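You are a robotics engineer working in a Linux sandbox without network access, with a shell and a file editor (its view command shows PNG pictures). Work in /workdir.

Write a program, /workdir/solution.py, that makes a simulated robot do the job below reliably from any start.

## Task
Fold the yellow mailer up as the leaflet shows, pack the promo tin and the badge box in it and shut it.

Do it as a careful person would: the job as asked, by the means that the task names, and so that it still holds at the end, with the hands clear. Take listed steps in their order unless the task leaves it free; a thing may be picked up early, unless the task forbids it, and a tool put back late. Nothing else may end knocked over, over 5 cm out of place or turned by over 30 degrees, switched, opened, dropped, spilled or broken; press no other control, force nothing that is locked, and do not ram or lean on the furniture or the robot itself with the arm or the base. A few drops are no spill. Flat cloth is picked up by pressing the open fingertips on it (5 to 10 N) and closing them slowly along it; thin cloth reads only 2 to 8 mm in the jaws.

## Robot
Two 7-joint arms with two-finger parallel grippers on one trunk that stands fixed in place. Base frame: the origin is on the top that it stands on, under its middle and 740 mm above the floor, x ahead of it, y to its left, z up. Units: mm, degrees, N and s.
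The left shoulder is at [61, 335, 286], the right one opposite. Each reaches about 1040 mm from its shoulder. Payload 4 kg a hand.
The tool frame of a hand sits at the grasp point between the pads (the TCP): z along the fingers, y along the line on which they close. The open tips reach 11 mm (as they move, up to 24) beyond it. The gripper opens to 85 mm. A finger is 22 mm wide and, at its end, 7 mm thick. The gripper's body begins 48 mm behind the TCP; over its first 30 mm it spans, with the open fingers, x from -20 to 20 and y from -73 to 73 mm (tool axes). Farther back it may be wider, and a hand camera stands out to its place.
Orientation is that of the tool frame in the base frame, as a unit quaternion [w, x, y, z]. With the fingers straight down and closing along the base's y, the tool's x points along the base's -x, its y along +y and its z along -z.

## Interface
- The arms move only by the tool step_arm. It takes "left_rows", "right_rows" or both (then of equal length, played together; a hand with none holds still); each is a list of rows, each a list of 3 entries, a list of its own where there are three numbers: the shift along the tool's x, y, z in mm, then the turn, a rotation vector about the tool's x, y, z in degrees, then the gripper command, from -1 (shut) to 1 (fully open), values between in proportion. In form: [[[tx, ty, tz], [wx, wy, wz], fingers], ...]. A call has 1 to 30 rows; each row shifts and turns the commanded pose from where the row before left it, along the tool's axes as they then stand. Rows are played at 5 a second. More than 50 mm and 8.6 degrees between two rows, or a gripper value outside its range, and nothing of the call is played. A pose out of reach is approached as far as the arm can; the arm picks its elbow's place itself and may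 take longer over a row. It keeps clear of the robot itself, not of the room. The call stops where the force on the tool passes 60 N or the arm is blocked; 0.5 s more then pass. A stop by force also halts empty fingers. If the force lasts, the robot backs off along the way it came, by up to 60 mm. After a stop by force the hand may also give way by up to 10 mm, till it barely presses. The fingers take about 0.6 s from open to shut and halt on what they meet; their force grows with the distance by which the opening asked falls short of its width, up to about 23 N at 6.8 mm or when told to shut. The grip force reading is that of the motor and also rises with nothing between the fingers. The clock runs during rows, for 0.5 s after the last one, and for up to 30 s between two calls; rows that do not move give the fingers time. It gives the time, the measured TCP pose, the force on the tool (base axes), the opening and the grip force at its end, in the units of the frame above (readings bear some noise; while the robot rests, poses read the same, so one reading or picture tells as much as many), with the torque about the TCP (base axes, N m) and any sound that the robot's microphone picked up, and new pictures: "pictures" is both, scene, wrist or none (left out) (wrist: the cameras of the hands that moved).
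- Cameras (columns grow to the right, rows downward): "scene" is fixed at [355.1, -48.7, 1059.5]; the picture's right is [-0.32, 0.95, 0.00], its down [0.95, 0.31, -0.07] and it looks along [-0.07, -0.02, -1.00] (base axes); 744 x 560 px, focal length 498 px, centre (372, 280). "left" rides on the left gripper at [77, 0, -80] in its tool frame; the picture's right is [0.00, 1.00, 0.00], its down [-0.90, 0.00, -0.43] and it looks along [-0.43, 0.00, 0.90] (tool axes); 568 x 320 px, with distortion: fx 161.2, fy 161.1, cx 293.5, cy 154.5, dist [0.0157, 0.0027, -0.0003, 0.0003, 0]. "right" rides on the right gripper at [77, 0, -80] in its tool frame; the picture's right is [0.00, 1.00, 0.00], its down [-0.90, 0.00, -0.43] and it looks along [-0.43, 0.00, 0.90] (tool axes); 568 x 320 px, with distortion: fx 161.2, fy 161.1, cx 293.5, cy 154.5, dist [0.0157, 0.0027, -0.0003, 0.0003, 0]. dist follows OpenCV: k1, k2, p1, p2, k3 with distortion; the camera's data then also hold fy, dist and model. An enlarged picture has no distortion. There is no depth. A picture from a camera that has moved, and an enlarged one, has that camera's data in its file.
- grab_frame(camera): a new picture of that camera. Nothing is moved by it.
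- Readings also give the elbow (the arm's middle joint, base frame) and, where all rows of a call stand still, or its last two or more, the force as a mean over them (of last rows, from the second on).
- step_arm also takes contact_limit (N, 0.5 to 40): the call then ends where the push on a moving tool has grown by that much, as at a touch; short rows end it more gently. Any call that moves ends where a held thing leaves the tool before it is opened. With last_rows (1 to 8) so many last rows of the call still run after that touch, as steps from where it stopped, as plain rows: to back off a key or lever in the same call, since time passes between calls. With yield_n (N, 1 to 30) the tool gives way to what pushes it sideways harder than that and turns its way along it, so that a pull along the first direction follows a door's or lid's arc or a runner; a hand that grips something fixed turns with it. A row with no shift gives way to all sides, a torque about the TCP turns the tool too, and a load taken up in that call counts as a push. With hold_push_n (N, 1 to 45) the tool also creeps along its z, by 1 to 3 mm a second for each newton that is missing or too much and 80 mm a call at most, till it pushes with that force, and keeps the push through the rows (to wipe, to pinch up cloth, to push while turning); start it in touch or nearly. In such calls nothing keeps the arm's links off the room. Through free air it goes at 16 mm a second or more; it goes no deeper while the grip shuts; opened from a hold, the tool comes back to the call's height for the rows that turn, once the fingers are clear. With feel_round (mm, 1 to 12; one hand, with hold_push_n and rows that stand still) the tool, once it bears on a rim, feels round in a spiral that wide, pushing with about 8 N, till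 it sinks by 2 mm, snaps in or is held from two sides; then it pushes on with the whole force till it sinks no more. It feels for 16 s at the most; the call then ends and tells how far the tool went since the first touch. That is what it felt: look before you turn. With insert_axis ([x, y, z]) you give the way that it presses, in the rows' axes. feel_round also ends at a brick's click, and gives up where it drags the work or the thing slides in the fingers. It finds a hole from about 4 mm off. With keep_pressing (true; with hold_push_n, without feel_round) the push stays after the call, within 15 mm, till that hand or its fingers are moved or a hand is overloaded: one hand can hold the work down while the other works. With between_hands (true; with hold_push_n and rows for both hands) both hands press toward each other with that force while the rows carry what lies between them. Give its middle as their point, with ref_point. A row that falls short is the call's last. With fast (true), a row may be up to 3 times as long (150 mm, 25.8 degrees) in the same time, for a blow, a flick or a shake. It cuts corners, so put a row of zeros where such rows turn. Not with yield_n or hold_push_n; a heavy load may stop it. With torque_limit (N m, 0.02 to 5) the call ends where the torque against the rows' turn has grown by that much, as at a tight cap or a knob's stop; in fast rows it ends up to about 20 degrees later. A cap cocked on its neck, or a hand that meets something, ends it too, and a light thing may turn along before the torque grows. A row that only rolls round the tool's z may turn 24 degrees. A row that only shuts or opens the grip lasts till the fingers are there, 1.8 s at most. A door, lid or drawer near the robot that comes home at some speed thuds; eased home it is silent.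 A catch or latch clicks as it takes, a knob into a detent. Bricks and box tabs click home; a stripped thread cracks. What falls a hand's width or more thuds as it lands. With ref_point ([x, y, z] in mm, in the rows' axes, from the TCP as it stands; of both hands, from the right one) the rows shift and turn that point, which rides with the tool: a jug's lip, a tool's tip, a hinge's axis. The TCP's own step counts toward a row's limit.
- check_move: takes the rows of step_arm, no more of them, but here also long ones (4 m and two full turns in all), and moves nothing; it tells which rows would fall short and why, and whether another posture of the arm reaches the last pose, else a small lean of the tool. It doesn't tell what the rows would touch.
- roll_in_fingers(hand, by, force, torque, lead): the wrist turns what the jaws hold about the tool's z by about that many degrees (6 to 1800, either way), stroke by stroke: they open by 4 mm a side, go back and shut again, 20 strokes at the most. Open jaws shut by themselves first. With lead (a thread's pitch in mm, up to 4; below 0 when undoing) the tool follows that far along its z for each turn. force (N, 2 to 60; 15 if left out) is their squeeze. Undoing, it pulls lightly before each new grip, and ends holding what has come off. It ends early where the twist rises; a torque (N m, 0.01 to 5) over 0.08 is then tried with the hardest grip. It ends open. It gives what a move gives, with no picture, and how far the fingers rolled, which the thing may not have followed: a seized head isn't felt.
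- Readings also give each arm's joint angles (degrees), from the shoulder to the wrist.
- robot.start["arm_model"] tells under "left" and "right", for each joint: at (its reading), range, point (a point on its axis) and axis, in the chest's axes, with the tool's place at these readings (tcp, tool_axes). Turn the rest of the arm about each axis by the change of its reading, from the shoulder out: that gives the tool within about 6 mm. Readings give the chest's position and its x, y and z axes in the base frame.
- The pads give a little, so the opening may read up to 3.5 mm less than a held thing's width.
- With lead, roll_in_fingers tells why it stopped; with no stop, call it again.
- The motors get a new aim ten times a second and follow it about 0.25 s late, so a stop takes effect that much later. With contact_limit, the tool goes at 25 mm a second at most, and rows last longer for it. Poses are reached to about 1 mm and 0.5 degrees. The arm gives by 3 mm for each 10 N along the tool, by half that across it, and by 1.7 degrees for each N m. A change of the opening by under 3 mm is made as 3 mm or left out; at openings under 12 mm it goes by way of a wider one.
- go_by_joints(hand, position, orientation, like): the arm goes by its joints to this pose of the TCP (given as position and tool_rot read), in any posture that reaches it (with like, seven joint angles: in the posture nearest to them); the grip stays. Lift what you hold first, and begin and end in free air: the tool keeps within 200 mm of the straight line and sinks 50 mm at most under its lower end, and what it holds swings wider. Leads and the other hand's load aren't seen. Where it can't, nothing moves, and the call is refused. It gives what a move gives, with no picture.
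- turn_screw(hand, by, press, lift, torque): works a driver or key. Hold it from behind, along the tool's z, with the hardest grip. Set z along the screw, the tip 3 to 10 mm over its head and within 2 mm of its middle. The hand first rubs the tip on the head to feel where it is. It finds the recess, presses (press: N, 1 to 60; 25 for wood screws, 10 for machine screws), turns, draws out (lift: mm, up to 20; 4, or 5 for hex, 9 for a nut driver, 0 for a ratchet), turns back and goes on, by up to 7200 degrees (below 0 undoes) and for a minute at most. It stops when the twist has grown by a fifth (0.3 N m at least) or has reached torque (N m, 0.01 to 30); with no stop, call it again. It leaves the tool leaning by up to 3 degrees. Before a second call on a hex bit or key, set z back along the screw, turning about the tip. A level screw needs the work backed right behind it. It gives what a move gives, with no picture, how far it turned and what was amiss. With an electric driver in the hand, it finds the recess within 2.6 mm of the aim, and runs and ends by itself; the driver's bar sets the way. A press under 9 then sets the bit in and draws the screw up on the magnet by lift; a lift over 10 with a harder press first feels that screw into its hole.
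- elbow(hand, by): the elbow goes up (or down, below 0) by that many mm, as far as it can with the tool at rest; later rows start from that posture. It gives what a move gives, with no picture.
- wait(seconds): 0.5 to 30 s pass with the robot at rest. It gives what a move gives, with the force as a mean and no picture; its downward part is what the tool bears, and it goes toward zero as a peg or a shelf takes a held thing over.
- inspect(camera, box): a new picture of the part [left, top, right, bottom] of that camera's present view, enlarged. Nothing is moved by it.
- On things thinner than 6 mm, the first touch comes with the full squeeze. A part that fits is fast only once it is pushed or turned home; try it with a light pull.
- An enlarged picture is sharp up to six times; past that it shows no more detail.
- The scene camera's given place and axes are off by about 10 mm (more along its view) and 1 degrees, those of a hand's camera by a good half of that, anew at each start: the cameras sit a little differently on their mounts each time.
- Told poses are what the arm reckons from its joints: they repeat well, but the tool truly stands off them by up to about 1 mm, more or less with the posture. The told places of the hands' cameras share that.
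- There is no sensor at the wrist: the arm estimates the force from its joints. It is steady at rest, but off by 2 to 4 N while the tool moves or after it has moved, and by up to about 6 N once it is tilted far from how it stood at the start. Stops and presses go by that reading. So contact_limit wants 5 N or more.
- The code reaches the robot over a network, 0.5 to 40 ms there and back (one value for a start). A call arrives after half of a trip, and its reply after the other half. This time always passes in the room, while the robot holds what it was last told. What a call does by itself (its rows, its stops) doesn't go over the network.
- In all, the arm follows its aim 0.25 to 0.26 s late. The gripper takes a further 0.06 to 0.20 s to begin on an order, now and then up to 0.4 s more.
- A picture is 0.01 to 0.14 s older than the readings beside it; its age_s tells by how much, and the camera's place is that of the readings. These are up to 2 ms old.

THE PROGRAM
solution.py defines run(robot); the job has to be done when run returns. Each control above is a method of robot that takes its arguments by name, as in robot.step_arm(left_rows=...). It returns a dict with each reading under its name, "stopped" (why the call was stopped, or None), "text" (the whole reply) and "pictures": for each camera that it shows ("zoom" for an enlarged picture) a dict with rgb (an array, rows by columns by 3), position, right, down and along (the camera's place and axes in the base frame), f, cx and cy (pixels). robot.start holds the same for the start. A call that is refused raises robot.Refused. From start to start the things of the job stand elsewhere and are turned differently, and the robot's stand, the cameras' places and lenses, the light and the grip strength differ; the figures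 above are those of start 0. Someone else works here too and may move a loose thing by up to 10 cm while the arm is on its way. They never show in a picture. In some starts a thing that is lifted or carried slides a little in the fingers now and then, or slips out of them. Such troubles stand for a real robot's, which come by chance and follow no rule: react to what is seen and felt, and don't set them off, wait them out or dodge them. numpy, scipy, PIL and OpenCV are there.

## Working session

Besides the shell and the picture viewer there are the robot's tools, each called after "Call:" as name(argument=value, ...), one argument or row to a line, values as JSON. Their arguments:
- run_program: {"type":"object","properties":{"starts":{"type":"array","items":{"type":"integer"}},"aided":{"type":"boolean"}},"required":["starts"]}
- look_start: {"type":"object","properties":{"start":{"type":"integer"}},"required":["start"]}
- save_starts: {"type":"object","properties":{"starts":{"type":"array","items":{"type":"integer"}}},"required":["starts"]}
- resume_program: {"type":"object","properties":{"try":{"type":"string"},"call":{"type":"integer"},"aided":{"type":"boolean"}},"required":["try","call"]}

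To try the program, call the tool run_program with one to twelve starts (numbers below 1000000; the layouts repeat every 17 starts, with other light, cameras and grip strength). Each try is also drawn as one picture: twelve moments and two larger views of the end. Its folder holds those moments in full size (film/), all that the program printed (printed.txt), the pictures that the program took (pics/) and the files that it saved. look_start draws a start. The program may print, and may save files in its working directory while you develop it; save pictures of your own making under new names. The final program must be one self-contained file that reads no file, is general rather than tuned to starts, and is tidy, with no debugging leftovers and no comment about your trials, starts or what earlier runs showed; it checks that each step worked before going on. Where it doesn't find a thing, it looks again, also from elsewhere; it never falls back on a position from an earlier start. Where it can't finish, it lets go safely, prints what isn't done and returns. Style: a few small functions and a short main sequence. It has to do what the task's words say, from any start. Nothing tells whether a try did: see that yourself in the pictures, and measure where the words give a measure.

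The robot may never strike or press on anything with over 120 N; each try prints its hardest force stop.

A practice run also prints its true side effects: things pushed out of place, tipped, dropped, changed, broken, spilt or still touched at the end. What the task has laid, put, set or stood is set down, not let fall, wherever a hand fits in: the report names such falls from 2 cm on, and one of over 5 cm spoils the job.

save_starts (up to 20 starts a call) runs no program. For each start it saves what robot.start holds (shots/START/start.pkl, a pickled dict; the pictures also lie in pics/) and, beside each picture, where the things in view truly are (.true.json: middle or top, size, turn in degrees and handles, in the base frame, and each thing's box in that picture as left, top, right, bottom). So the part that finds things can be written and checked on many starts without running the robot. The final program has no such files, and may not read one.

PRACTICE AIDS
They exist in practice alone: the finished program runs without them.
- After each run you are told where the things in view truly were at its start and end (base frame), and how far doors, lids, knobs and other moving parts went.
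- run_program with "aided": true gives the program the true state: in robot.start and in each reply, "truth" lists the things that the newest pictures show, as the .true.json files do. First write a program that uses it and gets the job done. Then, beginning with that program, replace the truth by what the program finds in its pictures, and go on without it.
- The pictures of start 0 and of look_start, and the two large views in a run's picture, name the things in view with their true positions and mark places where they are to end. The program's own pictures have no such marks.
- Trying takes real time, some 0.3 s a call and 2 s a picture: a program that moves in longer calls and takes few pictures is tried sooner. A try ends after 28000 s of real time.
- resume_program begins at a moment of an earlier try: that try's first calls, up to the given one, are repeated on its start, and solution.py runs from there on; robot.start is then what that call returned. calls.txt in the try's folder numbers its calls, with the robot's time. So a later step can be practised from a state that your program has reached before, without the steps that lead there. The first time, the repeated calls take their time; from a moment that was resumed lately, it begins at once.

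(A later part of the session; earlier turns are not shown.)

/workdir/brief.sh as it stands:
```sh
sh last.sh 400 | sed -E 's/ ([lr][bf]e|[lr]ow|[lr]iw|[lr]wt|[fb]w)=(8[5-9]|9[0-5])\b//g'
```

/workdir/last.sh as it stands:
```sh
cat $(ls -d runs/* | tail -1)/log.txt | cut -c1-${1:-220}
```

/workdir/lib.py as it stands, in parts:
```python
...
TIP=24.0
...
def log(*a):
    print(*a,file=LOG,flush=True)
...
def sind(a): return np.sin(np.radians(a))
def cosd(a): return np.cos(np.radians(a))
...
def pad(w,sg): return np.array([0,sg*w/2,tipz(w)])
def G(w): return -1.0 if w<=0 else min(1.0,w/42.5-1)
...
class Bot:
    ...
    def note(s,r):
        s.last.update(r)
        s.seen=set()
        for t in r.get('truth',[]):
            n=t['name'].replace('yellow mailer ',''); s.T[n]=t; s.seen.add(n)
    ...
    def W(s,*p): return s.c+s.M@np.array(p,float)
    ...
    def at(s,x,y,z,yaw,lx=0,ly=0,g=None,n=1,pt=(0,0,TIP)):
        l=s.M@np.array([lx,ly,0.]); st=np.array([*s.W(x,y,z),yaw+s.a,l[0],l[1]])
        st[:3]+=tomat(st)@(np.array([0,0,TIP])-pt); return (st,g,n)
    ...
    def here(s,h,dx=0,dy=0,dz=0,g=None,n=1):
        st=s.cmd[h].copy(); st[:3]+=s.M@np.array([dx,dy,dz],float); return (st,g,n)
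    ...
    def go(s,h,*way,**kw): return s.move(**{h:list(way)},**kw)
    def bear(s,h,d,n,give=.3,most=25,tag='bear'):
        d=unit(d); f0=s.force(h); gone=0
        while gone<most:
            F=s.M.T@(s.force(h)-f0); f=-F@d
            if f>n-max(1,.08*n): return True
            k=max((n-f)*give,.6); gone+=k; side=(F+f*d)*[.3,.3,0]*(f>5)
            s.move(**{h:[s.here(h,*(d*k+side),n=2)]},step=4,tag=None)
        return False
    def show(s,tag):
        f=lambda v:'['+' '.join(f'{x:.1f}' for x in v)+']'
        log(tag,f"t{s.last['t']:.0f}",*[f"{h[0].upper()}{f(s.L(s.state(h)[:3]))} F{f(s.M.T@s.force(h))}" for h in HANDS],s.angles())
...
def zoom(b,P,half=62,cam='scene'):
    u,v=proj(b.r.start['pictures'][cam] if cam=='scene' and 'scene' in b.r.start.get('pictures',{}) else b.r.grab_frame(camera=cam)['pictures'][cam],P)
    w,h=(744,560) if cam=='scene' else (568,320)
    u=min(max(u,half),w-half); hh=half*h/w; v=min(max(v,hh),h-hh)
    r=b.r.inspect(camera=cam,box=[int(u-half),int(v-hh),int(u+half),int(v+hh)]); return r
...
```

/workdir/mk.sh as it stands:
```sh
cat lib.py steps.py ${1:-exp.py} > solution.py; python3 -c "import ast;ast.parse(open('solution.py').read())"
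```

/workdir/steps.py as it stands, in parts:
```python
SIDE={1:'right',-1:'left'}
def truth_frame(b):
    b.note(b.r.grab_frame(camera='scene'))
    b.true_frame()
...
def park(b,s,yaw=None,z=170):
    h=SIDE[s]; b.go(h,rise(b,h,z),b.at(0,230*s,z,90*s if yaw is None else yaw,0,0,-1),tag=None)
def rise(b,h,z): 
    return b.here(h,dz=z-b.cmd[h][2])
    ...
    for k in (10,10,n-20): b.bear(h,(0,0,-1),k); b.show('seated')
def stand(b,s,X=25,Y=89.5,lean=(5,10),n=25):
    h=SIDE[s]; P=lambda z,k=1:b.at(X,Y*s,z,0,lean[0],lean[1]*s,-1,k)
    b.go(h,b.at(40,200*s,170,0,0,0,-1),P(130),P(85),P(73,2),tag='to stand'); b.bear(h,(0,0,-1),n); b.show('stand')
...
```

View /workdir/pics/s.png

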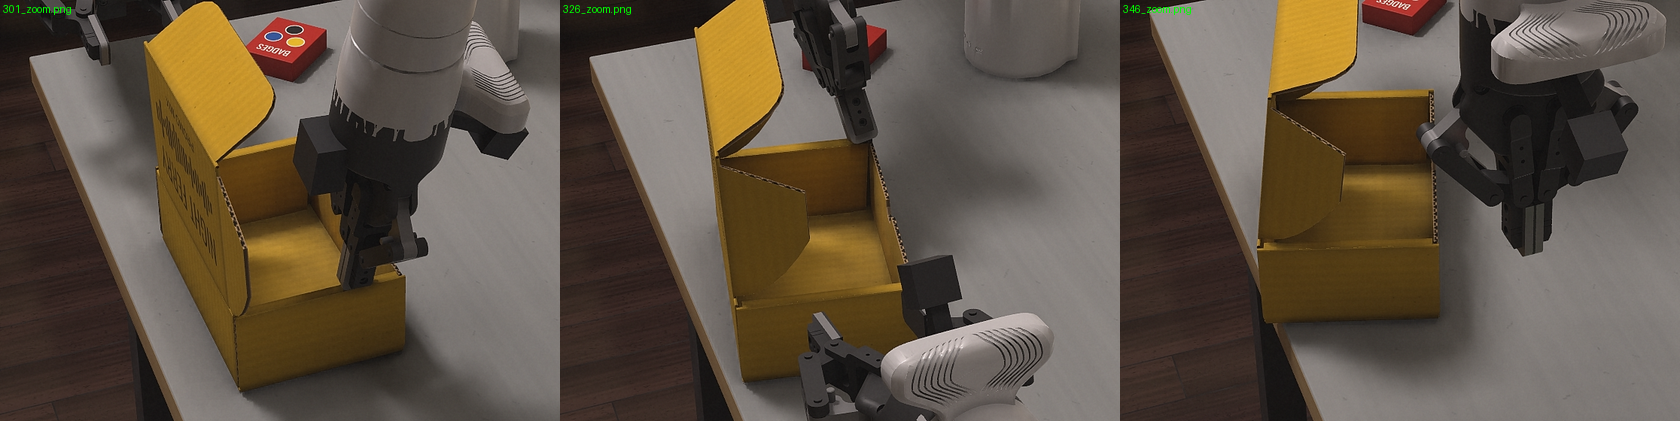

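```bash
cd /workdir && sh brief.sh | cut -c1-260; ls pics; cat shots/3/pics/*scene*.true.json | head -c 5000
```

```text
to stand t422 L[25.5 -89.4 73.2] F[-0.8 -0.4 1.5]   llw=-1 lid=-1 rlw=-1 tf=1 M[0,0,2|0|0]
stand t426 L[25.3 -87.6 66.1] F[-0.1 -2.7 25.2] R[-1.7 232.8 162.7] F[-0.5 -1.3 -0.7] llw=-1 lid=-1 rlw=-1 tf=1 M[-1,0,2|0|0]
to tuck t434 ([-0.3 -2.6 25.1]) R[-59.0 49.4 221.7] F[-1.5 3.0 -1.5] w30.0   llw=-1 lid=-1 rlw=-1 tf=1 M[-1,0,2|0|0]
grip t436 ([-0.4 -2.8 25.3]) R[-59.0 50.2 221.9] F[-1.3 2.4 -1.5] w3.1   llw=-1 lid=1 rlw=-1 tf=-1 M[-1,0,2|0|0]
tuck t437 ([-0.4 -2.4 24.9]) R[-37.5 50.2 216.9] F[-0.5 2.7 0.6] w3.1   llw=-1 lid=2 rlw=-1 tf=27 M[-1,0,2|0|0]
tuck t441 ([-0.6 -2.5 24.8]) R[-21.0 50.2 161.9] F[-0.5 4.2 -0.4] w2.7   llw=-1 lid=1 rlw=-1 tf=114 M[-1,0,2|0|0]
tuck t444 ([-0.6 -2.5 24.9]) R[-23.7 49.9 201.1] F[-0.3 4.2 -0.1] w3.1   llw=-1 lid=1 rlw=-1 tf=60 M[-1,0,2|0|0]
off t446 ([-0.5 -2.4 24.9]) R[-23.3 160.3 200.5] F[-0.9 0.7 -1.8] w24.2   llw=-1 lid=1 rlw=-1 tf=57 M[-1,0,2|0|0]
to wing t450 ([-0.6 -2.3 24.6]) R[-74.9 119.5 122.0] F[-1.9 1.9 -2.5]   llw=-1 lid=1 rlw=1 M[-1,0,2|0|0]
wing (-62, 118) t450 ([-0.9 -2.4 24.8]) R[-62.7 118.6 122.1] F[-3.4 3.7 -1.9]   llw=-1 lid=4 rlw=10 M[-1,0,2|0|0]
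wing (-45, 116) t452 ([-0.8 -2.6 24.7]) R[-45.8 116.1 121.3] F[-4.7 3.4 -1.9]   llw=-1 lid=6 rlw=21 M[1,1,2|-1|0]
wing (-28, 108) t453 ([-0.8 -3.2 25.0]) R[-28.5 107.9 121.3] F[-4.9 4.3 -2.6]   llw=-1 lid=6 rlw=42 M[2,2,3|-2|1]
wing (-18, 95) t454 ([-1.0 -4.4 25.4]) R[-18.1 95.4 122.2] F[-3.2 4.0 -1.7]   llw=-1 lid=7 rlw=67 M[3,2,4|-2|2]
wing (-14, 78) t455 ([-0.6 -4.3 25.7]) R[-14.1 78.2 122.2] F[-2.7 4.2 -3.1]   llw=-1 lid=6 rlw=101 M[3,2,5|-2|2]
wing (-18, 62) t456 ([-0.4 -2.9 25.3]) R[-18.3 62.0 122.4] F[-0.8 3.9 -1.4]   llw=-1 rlw=128 M[3,2,4|-2|2]
wing (-27, 52) t457 ([-0.6 -2.6 24.8]) R[-26.9 51.8 122.6] F[-0.4 4.6 -2.4]   llw=-1 lid=-3 rlw=144 tf=57 M[2,2,4|-2|2]
back t458 ([0.2 -0.2 23.0]) R[-15.4 120.0 122.5] F[-1.1 1.9 -2.0]   llw=-1 lid=-1 rlw=72 M[2,2,2|-2|0]
wing (-17, 115, 50) t459 ([0.2 -0.1 22.9]) R[-41.9 110.9 121.4] F[-0.8 2.0 -2.8] w49.5   llw=-1 lid=-1 rlw=72 M[2,2,2|-2|0]
wing (-17, 85, 48) t461 ([-0.3 -0.8 22.9]) R[-40.9 82.0 121.3] F[-1.1 4.3 -1.3] w49.9   llw=-1 lid=-1 rlw=93 M[2,2,2|-2|0]
wing (-20, 65, 42) t462 ([-0.0 -1.1 23.4]) R[-41.4 62.5 121.6] F[-1.1 2.6 -1.4] w42.1   llw=-1 rlw=121 tf=57 M[2,2,3|-2|1]
wing (-30, 50, 32) t463 ([0.0 -2.0 23.7]) R[-46.2 48.9 121.9] F[-1.0 3.7 -2.5] w32.0   llw=-1 lid=-2 rlw=142 tf=57 M[2,2,3|-2|1]
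wing (-42, 44, 20) t464 ([0.0 -1.9 23.5]) R[-52.0 43.6 122.4] F[-1.0 2.0 -3.5] w18.7   llw=-1 lid=-2 rlw=159 tf=57 M[2,2,3|-2|1]
wing (-50, 42, 12) t465 ([-0.0 -0.9 23.4]) R[-56.0 42.0 122.4] F[-0.4 2.2 -2.6] w12.9   llw=-1 lid=-2 rlw=169 tf=57 M[2,2,2|-2|0]
wing (-56, 42, 6) t466 ([-0.2 -0.7 23.1]) R[-58.3 41.1 122.1] F[1.7 1.1 -2.1] w9.4   llw=-1 lid=-1 rlw=172 tf=57 M[0,2,2|-1|0]
pinch t467 ([-0.2 -0.4 23.1]) R[-58.0 41.6 121.4] F[0.1 -0.1 -2.0] w9.0   llw=-1 rlw=172 tf=57 M[0,2,2|-1|0]
off t471 ([-0.6 -0.1 22.9]) R[-42.0 166.3 122.4] F[-2.1 0.7 -1.7] w51.1   llw=-1 lid=-1 rlw=98 M[0,2,2|-1|0]
to stand t477 ([-0.7 -0.1 22.9]) R[55.9 86.4 73.1] F[-0.4 0.1 0.4]   llw=-1 rlw=98 M[0,2,2|-1|0]
stand t480 L[24.4 -86.6 66.2] F[-0.8 0.0 22.8] R[55.4 85.7 67.1] F[1.1 3.1 26.1] llw=-1 rlw=98 M[0,2,2|-1|0]
to wing t488 L[-76.7 -121.0 121.9] F[-0.8 -5.3 0.3] ([-0.0 2.0 25.2])   llw=8 rlw=98 M[-5,5,2|-4|0]
wing (-62, 118) t489 L[-63.6 -118.1 122.1] F[-2.4 -4.3 -1.0] ([-0.1 2.7 25.7])   llw=21 rlw=98 M[-5,5,2|-5|0]
wing (-45, 116) t490 L[-45.6 -115.4 122.1] F[-1.2 -3.2 -2.5] ([-0.5 3.4 25.5])   llw=33 rlw=98 M[-4,4,3|-4|1]
wing (-28, 108) t491 L[-28.5 -107.8 122.1] F[-2.2 -3.9 -3.0] ([0.1 3.5 25.1])   llw=50 rlw=98 M[-2,3,3|-2|1]
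wing (-18, 95) t492 L[-18.7 -94.8 122.5] F[-1.9 -3.8 -0.8] ([0.4 3.7 25.2])   llw=71 rlw=98 M[-1,2,3|-2|1]
wing (-14, 78) t494 L[-14.4 -77.4 122.2] F[-0.6 -4.4 -1.3] ([0.5 3.1 25.1])   llw=95 rlw=98 M[-1,2,3|-2|1]
wing (-18, 62) t495 L[-18.0 -61.2 122.7] F[-0.7 -3.2 -0.9] ([0.6 2.6 24.8])   llw=118 lid=2 rlw=98 M[-1,2,2|-2|1]
wing (-27, 52) t496 L[-26.6 -51.2 122.4] F[0.4 -3.2 -0.9] ([1.4 1.1 24.7])   llw=135 rlw=98 tf=57 M[-2,2,2|-2|0]
back t497 L[-15.6 -119.9 122.1] F[0.5 -0.7 -1.9] ([1.2 1.2 24.6])   llw=67 rlw=98 M[-2,2,2|-2|0]
wing (-17, 115, 50) t498 L[-42.3 -110.8 121.5] F[1.0 -1.7 -1.6] w49.9 ([1.3 1.0 24.8])   llw=67 rlw=98 M[-2,2,2|-2|0]
wing (-17, 85, 48) t500 L[-40.8 -81.7 122.1] F[1.5 -2.0 -1.0] w47.2 ([1.0 1.0 25.1])   llw=85 lid=-3 rlw=98 M[-2,2,2|-2|0]
wing (-20, 65, 42) t501 L[-43.4 -63.7 121.9] F[-2.4 -5.7 -0.3] w42.9 ([0.4 3.6 25.5])   llw=102 lid=3 rlw=98 M[-11,8,3|-8|1]
wing (-30, 50, 32) t502 L[-47.3 -49.1 121.0] F[0.0 -4.5 -1.6] w32.0 ([-0.4 4.2 25.5])   llw=126 rlw=98 M[-15,13,3|-11|1]
wing (-42, 44, 20) t503 L[-52.0 -43.6 122.6] F[0.5 -4.3 -1.2] w19.9 ([-0.6 3.2 24.9])   llw=132 lid=-3 rlw=98 M[-15,13,2|-11|0]
wing (-50, 42, 12) t504 L[-55.7 -41.6 122.6] F[2.0 -2.5 -0.6] w12.1 ([-0.5 3.0 24.8])   llw=133 lid=-4 rlw=98 M[-16,13,2|-12|0]
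wing (-56, 42, 6) t505 L[-58.3 -41.3 122.5] F[0.5 -2.7 -1.0] w5.5 ([-0.5 3.0 24.9])   llw=132 lid=-4 rlw=98 tf=57 M[-16,13,2|-12|0]
pinch t506 L[-58.1 -41.2 122.6] F[-0.1 -2.7 -2.3] ([-0.5 2.9 24.9])   llw=129 lid=-2 rlw=98 tf=57 M[-16,13,2|-12|0]
off t510 L[-42.8 -166.7 122.1] F[-0.3 -0.8 -0.9] w50.7 ([-0.6 2.7 24.7])   llw=74 lid=-1 rlw=98 M[-16,13,2|-12|0]
over lid t520 L[-31.8 -24.7 157.7] F[-2.1 -5.8 16.9] w85.0 ([-0.7 2.5 24.6])   llw=74 lid=4 rlw=98 tf=108 M[-16,13,2|-12|0]
lid t521 L[13.4 -25.5 146.3] F[-1.1 -4.9 12.4] w85.0 ([-0.7 2.3 24.2])   llw=74 lid=23 rlw=98 tf=97 M[-16,13,2|-12|0]
lid t522 L[36.5 -24.3 129.4] F[-0.6 0.2 3.6] w86.6 ([-0.7 2.5 24.6])   llw=73 lid=22 rlw=97 tf=110 M[-16,13,2|-12|0]
lid t524 L[56.9 -25.1 104.0] F[-0.9 -0.2 1.6] w85.0 ([-1.3 2.8 24.9])   llw=73 lid=10 rlw=97 tf=100 M[-16,13,2|-12|0]
shut 5 111 60 t525 L[34.8 -24.2 106.6] F[1.2 0.7 2.4] w60.1 ([-0.7 2.4 24.4])   llw=73 lid=7 rlw=97 tf=110 M[-16,13,2|-12|0]
shut -7 103 57 t527 L[22.9 -22.7 104.0] F[4.4 1.6 10.6] w56.9 ([-0.8 2.3 24.2])   llw=73 lid=8 rlw=97 tf=116 M[-16,13,2|-12|0]
shut -15 97 56 t528 L[14.2 -20.8 102.8] F[10.9 -1.4 19.5] w56.6 ([-2.5 -1.2 22.7])   llw=73 lid=9 rlw=97 tf=116 M[-21,13,2|-14|0]
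shut -11 93 54 t529 L[18.5 -22.1 99.4] F[11.2 -2.0 21.6] w52.6 ([-2.9 -0.8 22.6])   llw=73 lid=13 rlw=97 tf=116 M[-21,13,2|-14|0]
shut -7 88 55 t530 L[23.1 -21.6 91.8] F[9.5 0.6 15.5] w55.4 ([-5.3 -1.3 21.8])   llw=73 lid=20 rlw=97 tf=116 M[-26,16,2|-18|0]
shut -2 82 60 t531 L[31.1 -22.7 84.8] F[10.5 -4.7 17.4] w59.7 ([-5.3 -0.7 22.3])   llw=73 lid=25 rlw=97 tf=116 M[-26,17,2|-18|0]
shut 10 80 70 t532 L[43.8 -24.8 74.6] F[0.1 -0.2 5.0] w70.6 ([-6.2 -0.7 23.0])   llw=70 lid=26 rlw=97 tf=116 M[-29,19,2|-20|0]
shut 20 72 70 t533 L[54.6 -24.8 63.6] F[-1.5 0.2 1.1] w69.4 ([-5.6 1.1 22.9])   llw=70 lid=8 rlw=97 M[-30,19,3|-20|1]
shut 22 66 70 t534 L[56.9 -24.2 57.9] F[-0.3 -1.2 2.2] w69.8 ([-5.2 0.7 23.8])   lid=8 rlw=97 tf=68 M[-29,19,2|-20|1]
shut 22 64 70 t535 L[56.9 -24.7 56.4] F[-0.9 -1.0 4.3] w69.8 ([-5.6 -1.0 21.8])   lid=8 rlw=97 tf=68 M[-29,19,2|-20|0]
shut 22 62 70 t536 L[56.6 -24.7 55.9] F[-0.9 -1.1 6.2] w70.6 ([-5.6 -1.1 21.9])   lid=8 rlw=97 tf=68 M[-29,19,2|-20|0]
end t541 L[109.6 -229.5 170.1] F[-0.6 -0.6 -0.1] R[-46.6 201.8 171.0] F[-0.4 -1.1 -0.8] llw=70 lid=8 rlw=97 tf=68 M[0,0,2|0|0]
leaf.png
m0.png
m1.png
m2.png
rect.png
s.png
top.png
{"time_s": 0.0, "things": [{"name": "yellow mailer", "centre": [228.0, -77.0, 2.0], "size": [186.0, 118.0, 3.0], "yaw": 103.0, "tilt": 0, "foot_top_z": [0.0, 3.0], "box": [311, 287, 428, 364]}, {"name": "promo tin", "centre": [152.0, 239.0, 10.0], "size": [46.0, 96.0, 19.0], "yaw": -137.0, "tilt": 0, "foot_top_z": [0.0, 19.0], "box": [460, 409, 531, 456]}, {"name": "yellow mailer inside", "top": [224.0, -78.0, 3.0], "size": [142.0, 91.0], "yaw": 103.0}, {"name": "badge box", "centre": [205.0, -372.0, 10.0], "size": [50.0, 64.0, 20.0], "yaw": -47.0, "tilt": 0, "foot_top_z": [0.0, 20.0], "box": [309, 221, 345, 249]}, {"name": "yellow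 mailer right front ear", "centre": [288.0, 57.0, 2.0], "handles": [[279.0, 76.0, 2.0]], "moves": "turns", "axis": [0.97, 0.23, 0.0], "pivot": [296.0, 32.0, 2.0], "now": -0.0, "shut_open": [90.0, 0.0], "box": [338, 364, 386, 394]}, {"name": "yellow mailer front wall", "centre": [316.0, -56.0, 2.0], "moves": "turns", "axis": [0.23, -0.97, 0.0], "pivot": [286.0, -63.0, 2.0], "now": 0.0, "shut_open": [90.0, 0.0], "box": [281, 309, 369, 379]}, {"name": "yellow mailer left front ear", "centre": [342.0, -169.0, 2.0], "handles": [[343.0, -190.0, 2.0]], "moves": "turns", "axis": [-0.97, -0.23, 0.0], "pivot": [338.0, -143.0, 2.0], "now": -0.0, "shut_open": [90.0, 0.0], "box": [275, 295, 310, 320]}, {"name": "yellow mailer right outer wall", "centre": [199.0, 45.0, 2.0], "moves": "turns", "axis": [0.97, 0.23, 0.0], "pivot": [207.0, 14.0, 2.0], "now": -0.0, "shut_open": [90.0, 0.0], "box": [370, 339, 453, 388]}, {"name": "yellow mailer right wall top", "centre": [191.0, 79.0, 2.0], "moves": "turns", "axis": [0.97, 0.23, 0.0], "pivot": [192.0, 75.0, 2.0], "now": 0.0, "shut_open": [90.0, 0.0], "box": [395, 360, 453, 388]}, {"name": "yellow mailer right inner wall", "centre": [183.0, 112.0, 2.0], "handles": [[178.0, 135.0, 2.0]], "moves": "turns", "axis": [0.97, 0.23, 0.0], "pivot": [190.0, 82.0, 2.0], "now": 0.0, "shut_open": [90.0, 0.0], "box": [397, 362, 477, 411]}, {"name": "yellow mailer left inner wall", "centre": [273.0, -266.0, 2.0], "handles": [[279.0, -288.0, 2.0]], "moves": "turns", "axis": [-0.97, -0.23, 0.0], "pivot": [266.0, -235.0, 2.0], "now": 0.0, "shut_open": [90.0, 0.0], "box": [279, 256, 344, 289]}, {"name": "yellow mailer left outer wall", "centre": [257.0, -198.0, 2.0], "moves": "turns", "axis": [-0.97, -0.23, 0.0], "pivot": [250.0, -168.0, 2.0], "now": -0.0, "shut_open":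 [90.0, 0.0], "box": [293, 271, 366, 308]}, {"name": "yellow mailer left wall top", "centre": [265.0, -232.0, 2.0], "moves": "turns", "axis": [-0.97, -0.23, 0.0], "pivot": [265.0, -229.0, 2.0], "now": 0.0, "shut_open": [90.0, 0.0], "box": [293, 270, 346, 291]}, {"name": "yellow mailer right back ear", "centre": [114.0, 15.0, 2.0], "handles": [[113.0, 37.0, 2.0]], "moves": "turns", "axis": [0.97, 0.23, 0.0], "pivot": [119.0, -11.0, 2.0], "now": 0.0, "shut_open": [90.0, 0.0], "box": [429, 326, 468, 354]}, {"name": "yellow mailer back wall", "centre": [140.0, -98.0, 2.0], "moves": "turns", "axis": [-0.23, 0.97, 0.0], "pivot": [171.0, -91.0, 2.0], "now": -0.0, "shut_open": [90.0, 0.0], "box": [367, 277, 456, 338]}]}
```

View /workdir/pics/leaf.png

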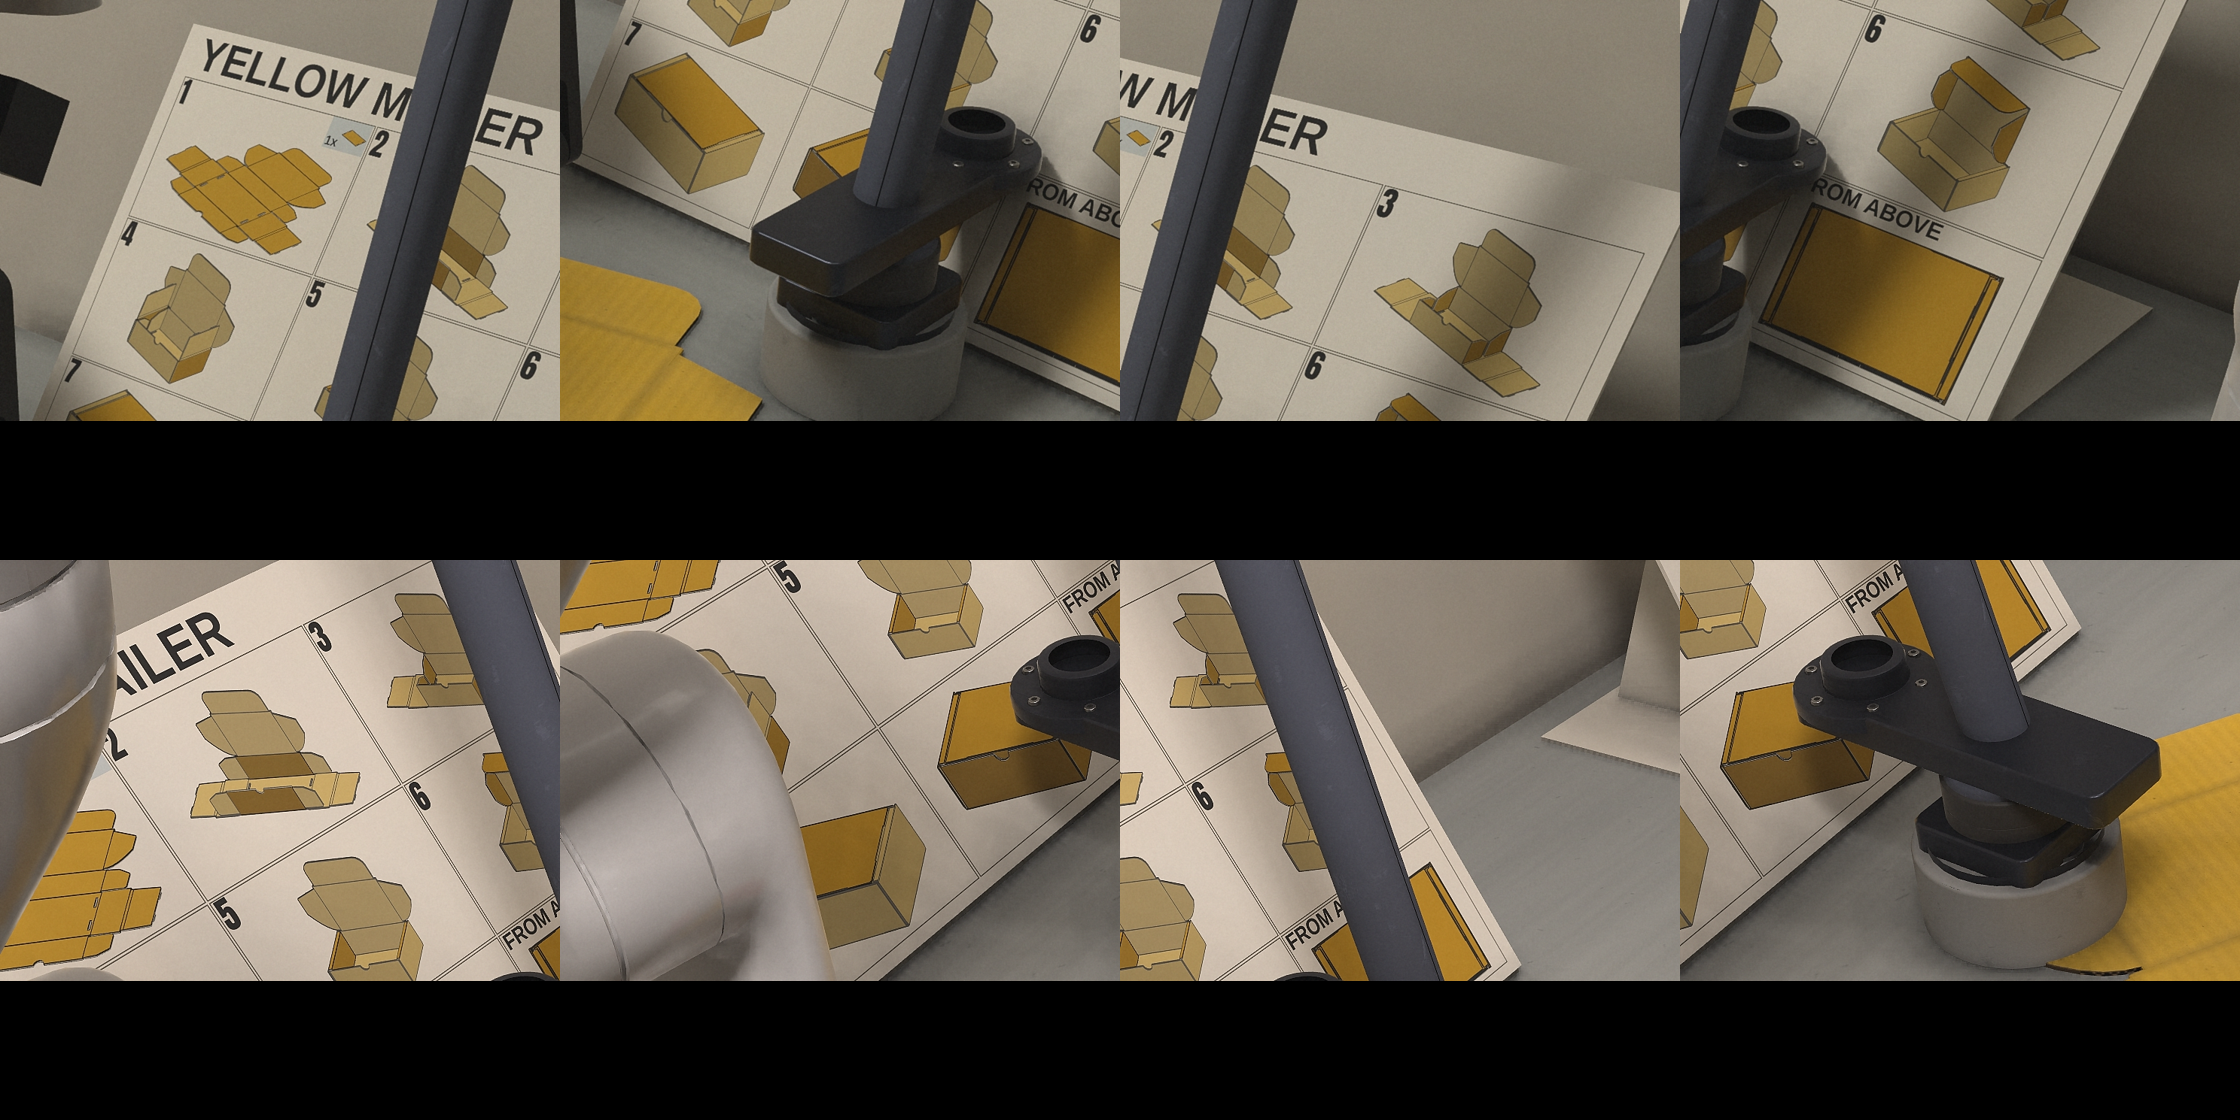

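```bash
cd /workdir && cat runs/033_start3/printed.txt | head -30; ls runs/033_start3; cat kin.py; cat geo.py
```

```text
calls.txt
film
film.png
log.txt
pics
printed.txt
solution.py
import pickle,numpy as np
from scipy.spatial.transform import Rotation as Rot
S=pickle.load(open('/workdir/shots/0/start.pkl','rb')); AM=S['arm_model']; CH=np.array(S['chest position'])
LIM=np.array(AM['left']['range'])
def rodr(a,t):
    K=np.array([[0,-a[2],a[1]],[a[2],0,-a[0]],[-a[1],a[0],0]]); return np.eye(3)+np.sin(t)*K+(1-np.cos(t))*K@K
def fk(h,q):
    m=AM[h]; R=np.eye(3); t=np.zeros(3); P=[];A=[]
    for i in range(7):
        a=np.array(m['axis'][i]); a/=np.linalg.norm(a); p=np.array(m['point'][i])
        P.append(R@p+t+CH); A.append(R@a)
        Q=rodr(a,np.radians(q[i]-m['at'][i])); t=R@(p-Q@p)+t; R=R@Q
    return R@m['tcp']+t+CH,R@np.array(m['tool_axes']).T,np.array(P),np.array(A)
def ik(h,p,R,q0,iters=60):
    q=np.array(q0,float)
    for it in range(iters):
        p1,R1,P,A=fk(h,q)
        e=np.r_[(p-p1)/300,Rot.from_matrix(R@R1.T).as_rotvec()]
        if np.linalg.norm(e)<1e-3 and it>2: break
        J=np.vstack([np.cross(A,p1-P).T/300,A.T]); free=np.ones(7)
        for _ in range(3):
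            Jf=J*free; dq=np.degrees(Jf.T@np.linalg.solve(Jf@Jf.T+1e-4*np.eye(6),e))
            bad=((q+dq<LIM[:,0]+1)|(q+dq>LIM[:,1]-1))&(free>0)
            if not bad.any(): break
            free[bad]=0
        q=np.clip(q+dq*min(1,12/np.abs(dq).max().clip(1e-9)),LIM[:,0]+1,LIM[:,1]-1)
    p1,R1,P,A=fk(h,q)
    return q,np.linalg.norm(p-p1)+np.degrees(np.linalg.norm(Rot.from_matrix(R@R1.T).as_rotvec())),P
QH=[-9,12,-24,100.7,5.3,68.7,-16.6]
if __name__=='__main__':
    from lib import *
    for h,sg in (('left',1),('right',-1)):
        print(h,[v.round(1) for v in fk(h,QH)[:2]][0])
    for tip in ([430,-110,-10],[300,-100,10]):
      for az in (0,-30,-60,-90,-120,180,90,45):
        o=[]
        for l in (30,45,60,75,90):
            q,e,P=ik('right',*topose([*tip,az if az!=180 else 0,l*cosd(az),l*sind(az)]),QH,200); o.append(f"{l}:{'ok' if e<1 else '--'} j6={q[5]:.0f} ez={P[3][2]:.0f}")
        print(tip,az,o)
import json,pickle,numpy as np,collections
from PIL import Image
import cv2
D=collections.defaultdict(list)
def truth(i):
    T={}
    for c in ['scene','left','right']:
        for t in json.load(open(f'shots/{i}/pics/000_{c}.true.json'))['things']: T[t['name']]=t
    return T
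def frame(T):
    m=T['yellow mailer']; a=np.radians(m['yaw']-90)
    if 'yellow mailer left inner wall' in T and 'yellow mailer right inner wall' in T:
        d=np.array(T['yellow mailer right inner wall']['centre'])-T['yellow mailer left inner wall']['centre']
        a=np.arctan2(d[1],d[0])-np.pi/2
    R=np.array([[np.cos(a),-np.sin(a),0],[np.sin(a),np.cos(a),0],[0,0,1]])
    return R,np.array(m['centre'][:2]+[0.])
if __name__=='__main__':
  for i in range(17):
    T=truth(i); R,c=frame(T)
    for n,t in T.items():
        if 'mailer' in n:
            for k in ('centre','pivot','top'):
                if k in t: D[n,k].append(R.T@(np.array(t[k])-c))
            if 'handles' in t: D[n,'handle'].append(R.T@(np.array(t['handles'][0])-c))
            if 'axis' in t: D[n,'axis'].append(R.T@np.array(t['axis']))
  for k in sorted(D): print(k[0][14:],k[1],np.mean(D[k],0).round(1),len(D[k]))
```

```bash
cd /workdir
python3 - <<'E'
s=open('steps.py').read()
i=s.index('def stand(')
s=s[:i]+'''def middle(b,s,n=35):
    h=SIDE[s]; P=lambda x,y,z,k=1:b.at(x,y*s,z,0,15,10*s,-1,k)
    b.go(h,P(70,200,130),P(70,0,95),P(38,0,78),P(20,0,40),P(14,0,20),P(14,0,9,2),tag='to middle'); b.bear(h,(0,0,-1),n); b.show('middle')
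def leave(b,s):
    h=SIDE[s]; P=lambda x,y,z,k=1:b.at(x,y*s,z,0,15,10*s,-1,k)
    b.go(h,P(14,0,12,3),P(20,0,40),P(38,0,78),P(70,0,95),P(70,200,130),tag='left')
def tuck(b,s,top=115):
    h=SIDE[s]
    def P(t,y=50,g=None,n=1): return b.at(-59+42*sind(t),y*s,179.5+42*cosd(t),(t-90)*s,0,90*s,g,n)
    b.go(h,b.at(0,240*s,220,-90*s,0,0,G(30)),P(0,170),P(0,110),P(0),tag='to tuck')
    b.go(h,P(0,g=-1,n=5),tag='grip')
    b.go(h,*[P(t) for t in range(5,top+1,5)],tag='tuck')
    b.go(h,*[P(t) for t in range(top-5,59,-5)],P(60,g=G(24),n=4),P(60,160),tag='off')
def wing(b,s,each=True):
    h=SIDE[s]; P=lambda x,y,w=0,n=1:b.at(x,y*s,122,-90*s,0,80*s,G(w),n,pad(w,-s) if w else (0,0,TIP))
    way=[(-62,118),(-45,115),(-30,107),(-21,95),(-18,78),(-22,63),(-31,52)]
    b.go(h,P(-20,200),P(-78,185),tag='by wing'); b.go(h,P(-78,120),tag='to wing')
    for p in way: b.go(h,P(*p),step=8,tag=f'wing {p}')
    b.go(h,P(-20,75),P(-20,120),tag='back')
    way=[(-24,115,50),(-24,85,48),(-27,68,40),(-34,55,32),(-44,47,20),(-50,44,12),(-56,44,6)]
    for p in way: b.go(h,P(*p,2),step=8,tag=f'wing {p}')
    b.go(h,*[P(*p,2) for p in way[-3::-1]],P(-24,170,50),step=15,tag='off')
def ledge(b,s,n=25):
    h=SIDE[s]; P=lambda y,z,k=1:b.at(5,y*s,z,-90*s,0,85*s,-1,k)
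    b.go(h,P(170,122,3),P(120,90),P(89,84),P(89,81,2),tag='to ledge'); b.bear(h,(0,0,-1),n); b.show('ledge')
def shut(b,s):
    h=SIDE[s]
    def lid(a,u,off=1.5): return np.array([-59+u*sind(a)-off*cosd(a),64.5+u*cosd(a)+off*sind(a)])
    def P(p,w=85,lean=0,n=1): return b.at(p[0],0,p[1],90*s,lean,0,G(w),n,pad(w,-s))
    def V(a,u,t,r):
        p=lid(a,u); d=lid(a,115,0)+[r*sind(a+t)-1.5*cosd(a+t),r*cosd(a+t)+1.5*sind(a+t)]-p
        return P(p,np.linalg.norm(d),np.degrees(np.arctan2(-d[1],d[0])),2)
    b.go(h,b.at(40,220*s,260,90*s,0,0,1),P((-74,250)),P((-74,165)),tag='over lid')
    for A in (range(0,21,5),range(25,41,5)): b.go(h,*[P(lid(a,np.interp(a,[0,40],[100,92]))) for a in A],step=10,tag='lid')
    for v in ((45,88,52,52),(47,82,65,48),(50,68,80,45),(52,58,90,45),(54,48,100,45),(56,42,110,45),(60,40,110,44),(64,38,110,42),(67,39,108,37),(70,40,106,32)): b.go(h,V(*v),step=5,tag=f'shut {v}')
    for a,u in ((72,50),(76,65),(82,80),(87,85),(90,85),(92,85),(94,85)): b.go(h,P(lid(a,u),75,0,2),step=5,tag=f'shut {a} {u}')
    b.go(h,b.here(h,dz=10),step=2,tag='ease'); b.go(h,rise(b,h,150),tag='up')
'''
open('steps.py','w').write(s)
E
cat > exp.py <<'E'
def run(robot):
    b=Bot(robot); s=1; truth_frame(b); h=SIDE[s]
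    middle(b,-s); tuck(b,s); wing(b,s); zoom(b,b.W(0,0,100),120)
    leave(b,-s); b.go(h,b.at(40,230*s,150,0,15,10*s,-1),tag='turn'); middle(b,s); wing(b,-s); ledge(b,-s); leave(b,s); zoom(b,b.W(0,0,100),120); log('SHUT'); shut(b,s); zoom(b,b.W(0,0,60),120)
    b.go(SIDE[-s],b.here(SIDE[-s],dz=20),b.here(SIDE[-s],dz=30,dy=-80*s)); park(b,s); zoom(b,b.W(0,0,60),120); b.note(b.r.grab_frame(camera='scene')); b.show('end')
E
sh mk.sh
```

```text
(no output)
```

Call:
resume_program(
  try="032_start3",
  call=217,
  aided=true,
)

```text
start 3: the program ran to its end; ended at 567 s after 96 calls; force stops 0; side effects: none; picture: runs/034_start3/film.png
truly, at the start (base frame, mm): yellow mailer middle [228.0, -77.0, 2.0], turned 103.0 degrees; promo tin middle [152.0, 239.0, 10.0], turned -137.0 degrees; yellow mailer inside top [224.0, -78.0, 3.0], turned 103.0 degrees; badge box middle [205.0, -372.0, 10.0], turned -47.0 degrees; yellow mailer right front ear middle [288.0, 57.0, 2.0], turned to -0.0 degrees (shut 90.0, open 0.0); yellow mailer front wall middle [316.0, -56.0, 2.0], turned to 0.0 degrees (shut 90.0, open 0.0); yellow mailer left front ear middle [342.0, -169.0, 2.0], turned to -0.0 degrees (shut 90.0, open 0.0); yellow mailer right outer wall middle [199.0, 45.0, 2.0], turned to -0.0 degrees (shut 90.0, open 0.0); yellow mailer right wall top middle [191.0, 79.0, 2.0], turned to 0.0 degrees (shut 90.0, open 0.0); yellow mailer right inner wall middle [183.0, 112.0, 2.0], turned to 0.0 degrees (shut 90.0, open 0.0); yellow mailer left inner wall middle [273.0, -266.0, 2.0], turned to 0.0 degrees (shut 90.0, open 0.0); yellow mailer left outer wall middle [257.0, -198.0, 2.0], turned to -0.0 degrees (shut 90.0, open 0.0); yellow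 mailer left wall top middle [265.0, -232.0, 2.0], turned to 0.0 degrees (shut 90.0, open 0.0); yellow mailer right back ear middle [114.0, 15.0, 2.0], turned to 0.0 degrees (shut 90.0, open 0.0); yellow mailer back wall middle [140.0, -98.0, 2.0], turned to -0.0 degrees (shut 90.0, open 0.0)
truly, at the end (base frame, mm): yellow mailer middle [315.0, -55.0, 2.0], turned -89.0 degrees; promo tin middle [152.0, 239.0, 10.0], turned -137.0 degrees; yellow mailer inside top [319.0, -55.0, 3.0], turned -89.0 degrees; badge box middle [205.0, -372.0, 10.0], turned -47.0 degrees; yellow mailer left wall top middle [314.0, 35.0, 64.0], turned to 92.8 degrees (shut 90.0, open 0.0); yellow mailer left outer wall middle [314.0, 38.0, 33.0], turned to 89.6 degrees (shut 90.0, open 0.0); yellow mailer left inner wall middle [314.0, 31.0, 33.0], turned to 86.5 degrees (shut 90.0, open 0.0); yellow mailer left lid wing middle [315.0, 26.0, 39.0], turned to 92.6 degrees (shut 90.0, open 0.0); yellow mailer lid middle [316.0, -55.0, 62.0], turned to 91.2 degrees (shut 90.0, open 0.0); yellow mailer right wall top middle [317.0, -145.0, 64.0], turned to 92.6 degrees (shut 90.0, open 0.0); yellow mailer tuck flap middle [259.0, -56.0, 32.0], turned to 88.4 degrees (shut 90.0, open 0.0); yellow mailer front wall middle [256.0, -56.0, 33.0], turned to 89.3 degrees (shut 90.0, open 0.0); yellow mailer back wall middle [374.0, -54.0, 33.0], turned to 91.1 degrees (shut 90.0, open 0.0); yellow mailer right outer wall middle [317.0, -149.0, 33.0], turned to 89.6 degrees (shut 90.0, open 0.0); yellow mailer right lid wing middle [317.0, -137.0, 39.0], turned to 90.5 degrees (shut 90.0, open 0.0); yellow mailer right inner wall middle [317.0, -142.0, 33.0], turned to 86.8 degrees (shut 90.0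, open 0.0)
truly, parts that move: yellow mailer right front ear turns from 90 (shut) to 0 (open) degrees: -0 at the start, -0 to 89.5 on the way, 89.5 at the end; yellow mailer front wall turns from 90 (shut) to 0 (open) degrees: 0 at the start, 0 to 90.6 on the way, 89.3 at the end; yellow mailer left front ear turns from 90 (shut) to 0 (open) degrees: -0 at the start, -0 to -0 on the way, -0 at the end; yellow mailer right outer wall turns from 90 (shut) to 0 (open) degrees: -0 at the start, -0 to 89.6 on the way, 89.6 at the end; yellow mailer right wall top turns from 90 (shut) to 0 (open) degrees: 0 at the start, 0 to 93.2 on the way, 92.6 at the end; yellow mailer right inner wall turns from 90 (shut) to 0 (open) degrees: 0 at the start, 0 to 86.8 on the way, 86.8 at the end; yellow mailer left inner wall turns from 90 (shut) to 0 (open) degrees: 0 at the start, 0 to 86.8 on the way, 86.5 at the end; yellow mailer left outer wall turns from 90 (shut) to 0 (open) degrees: -0 at the start, -0 to 90.4 on the way, 89.6 at the end
```

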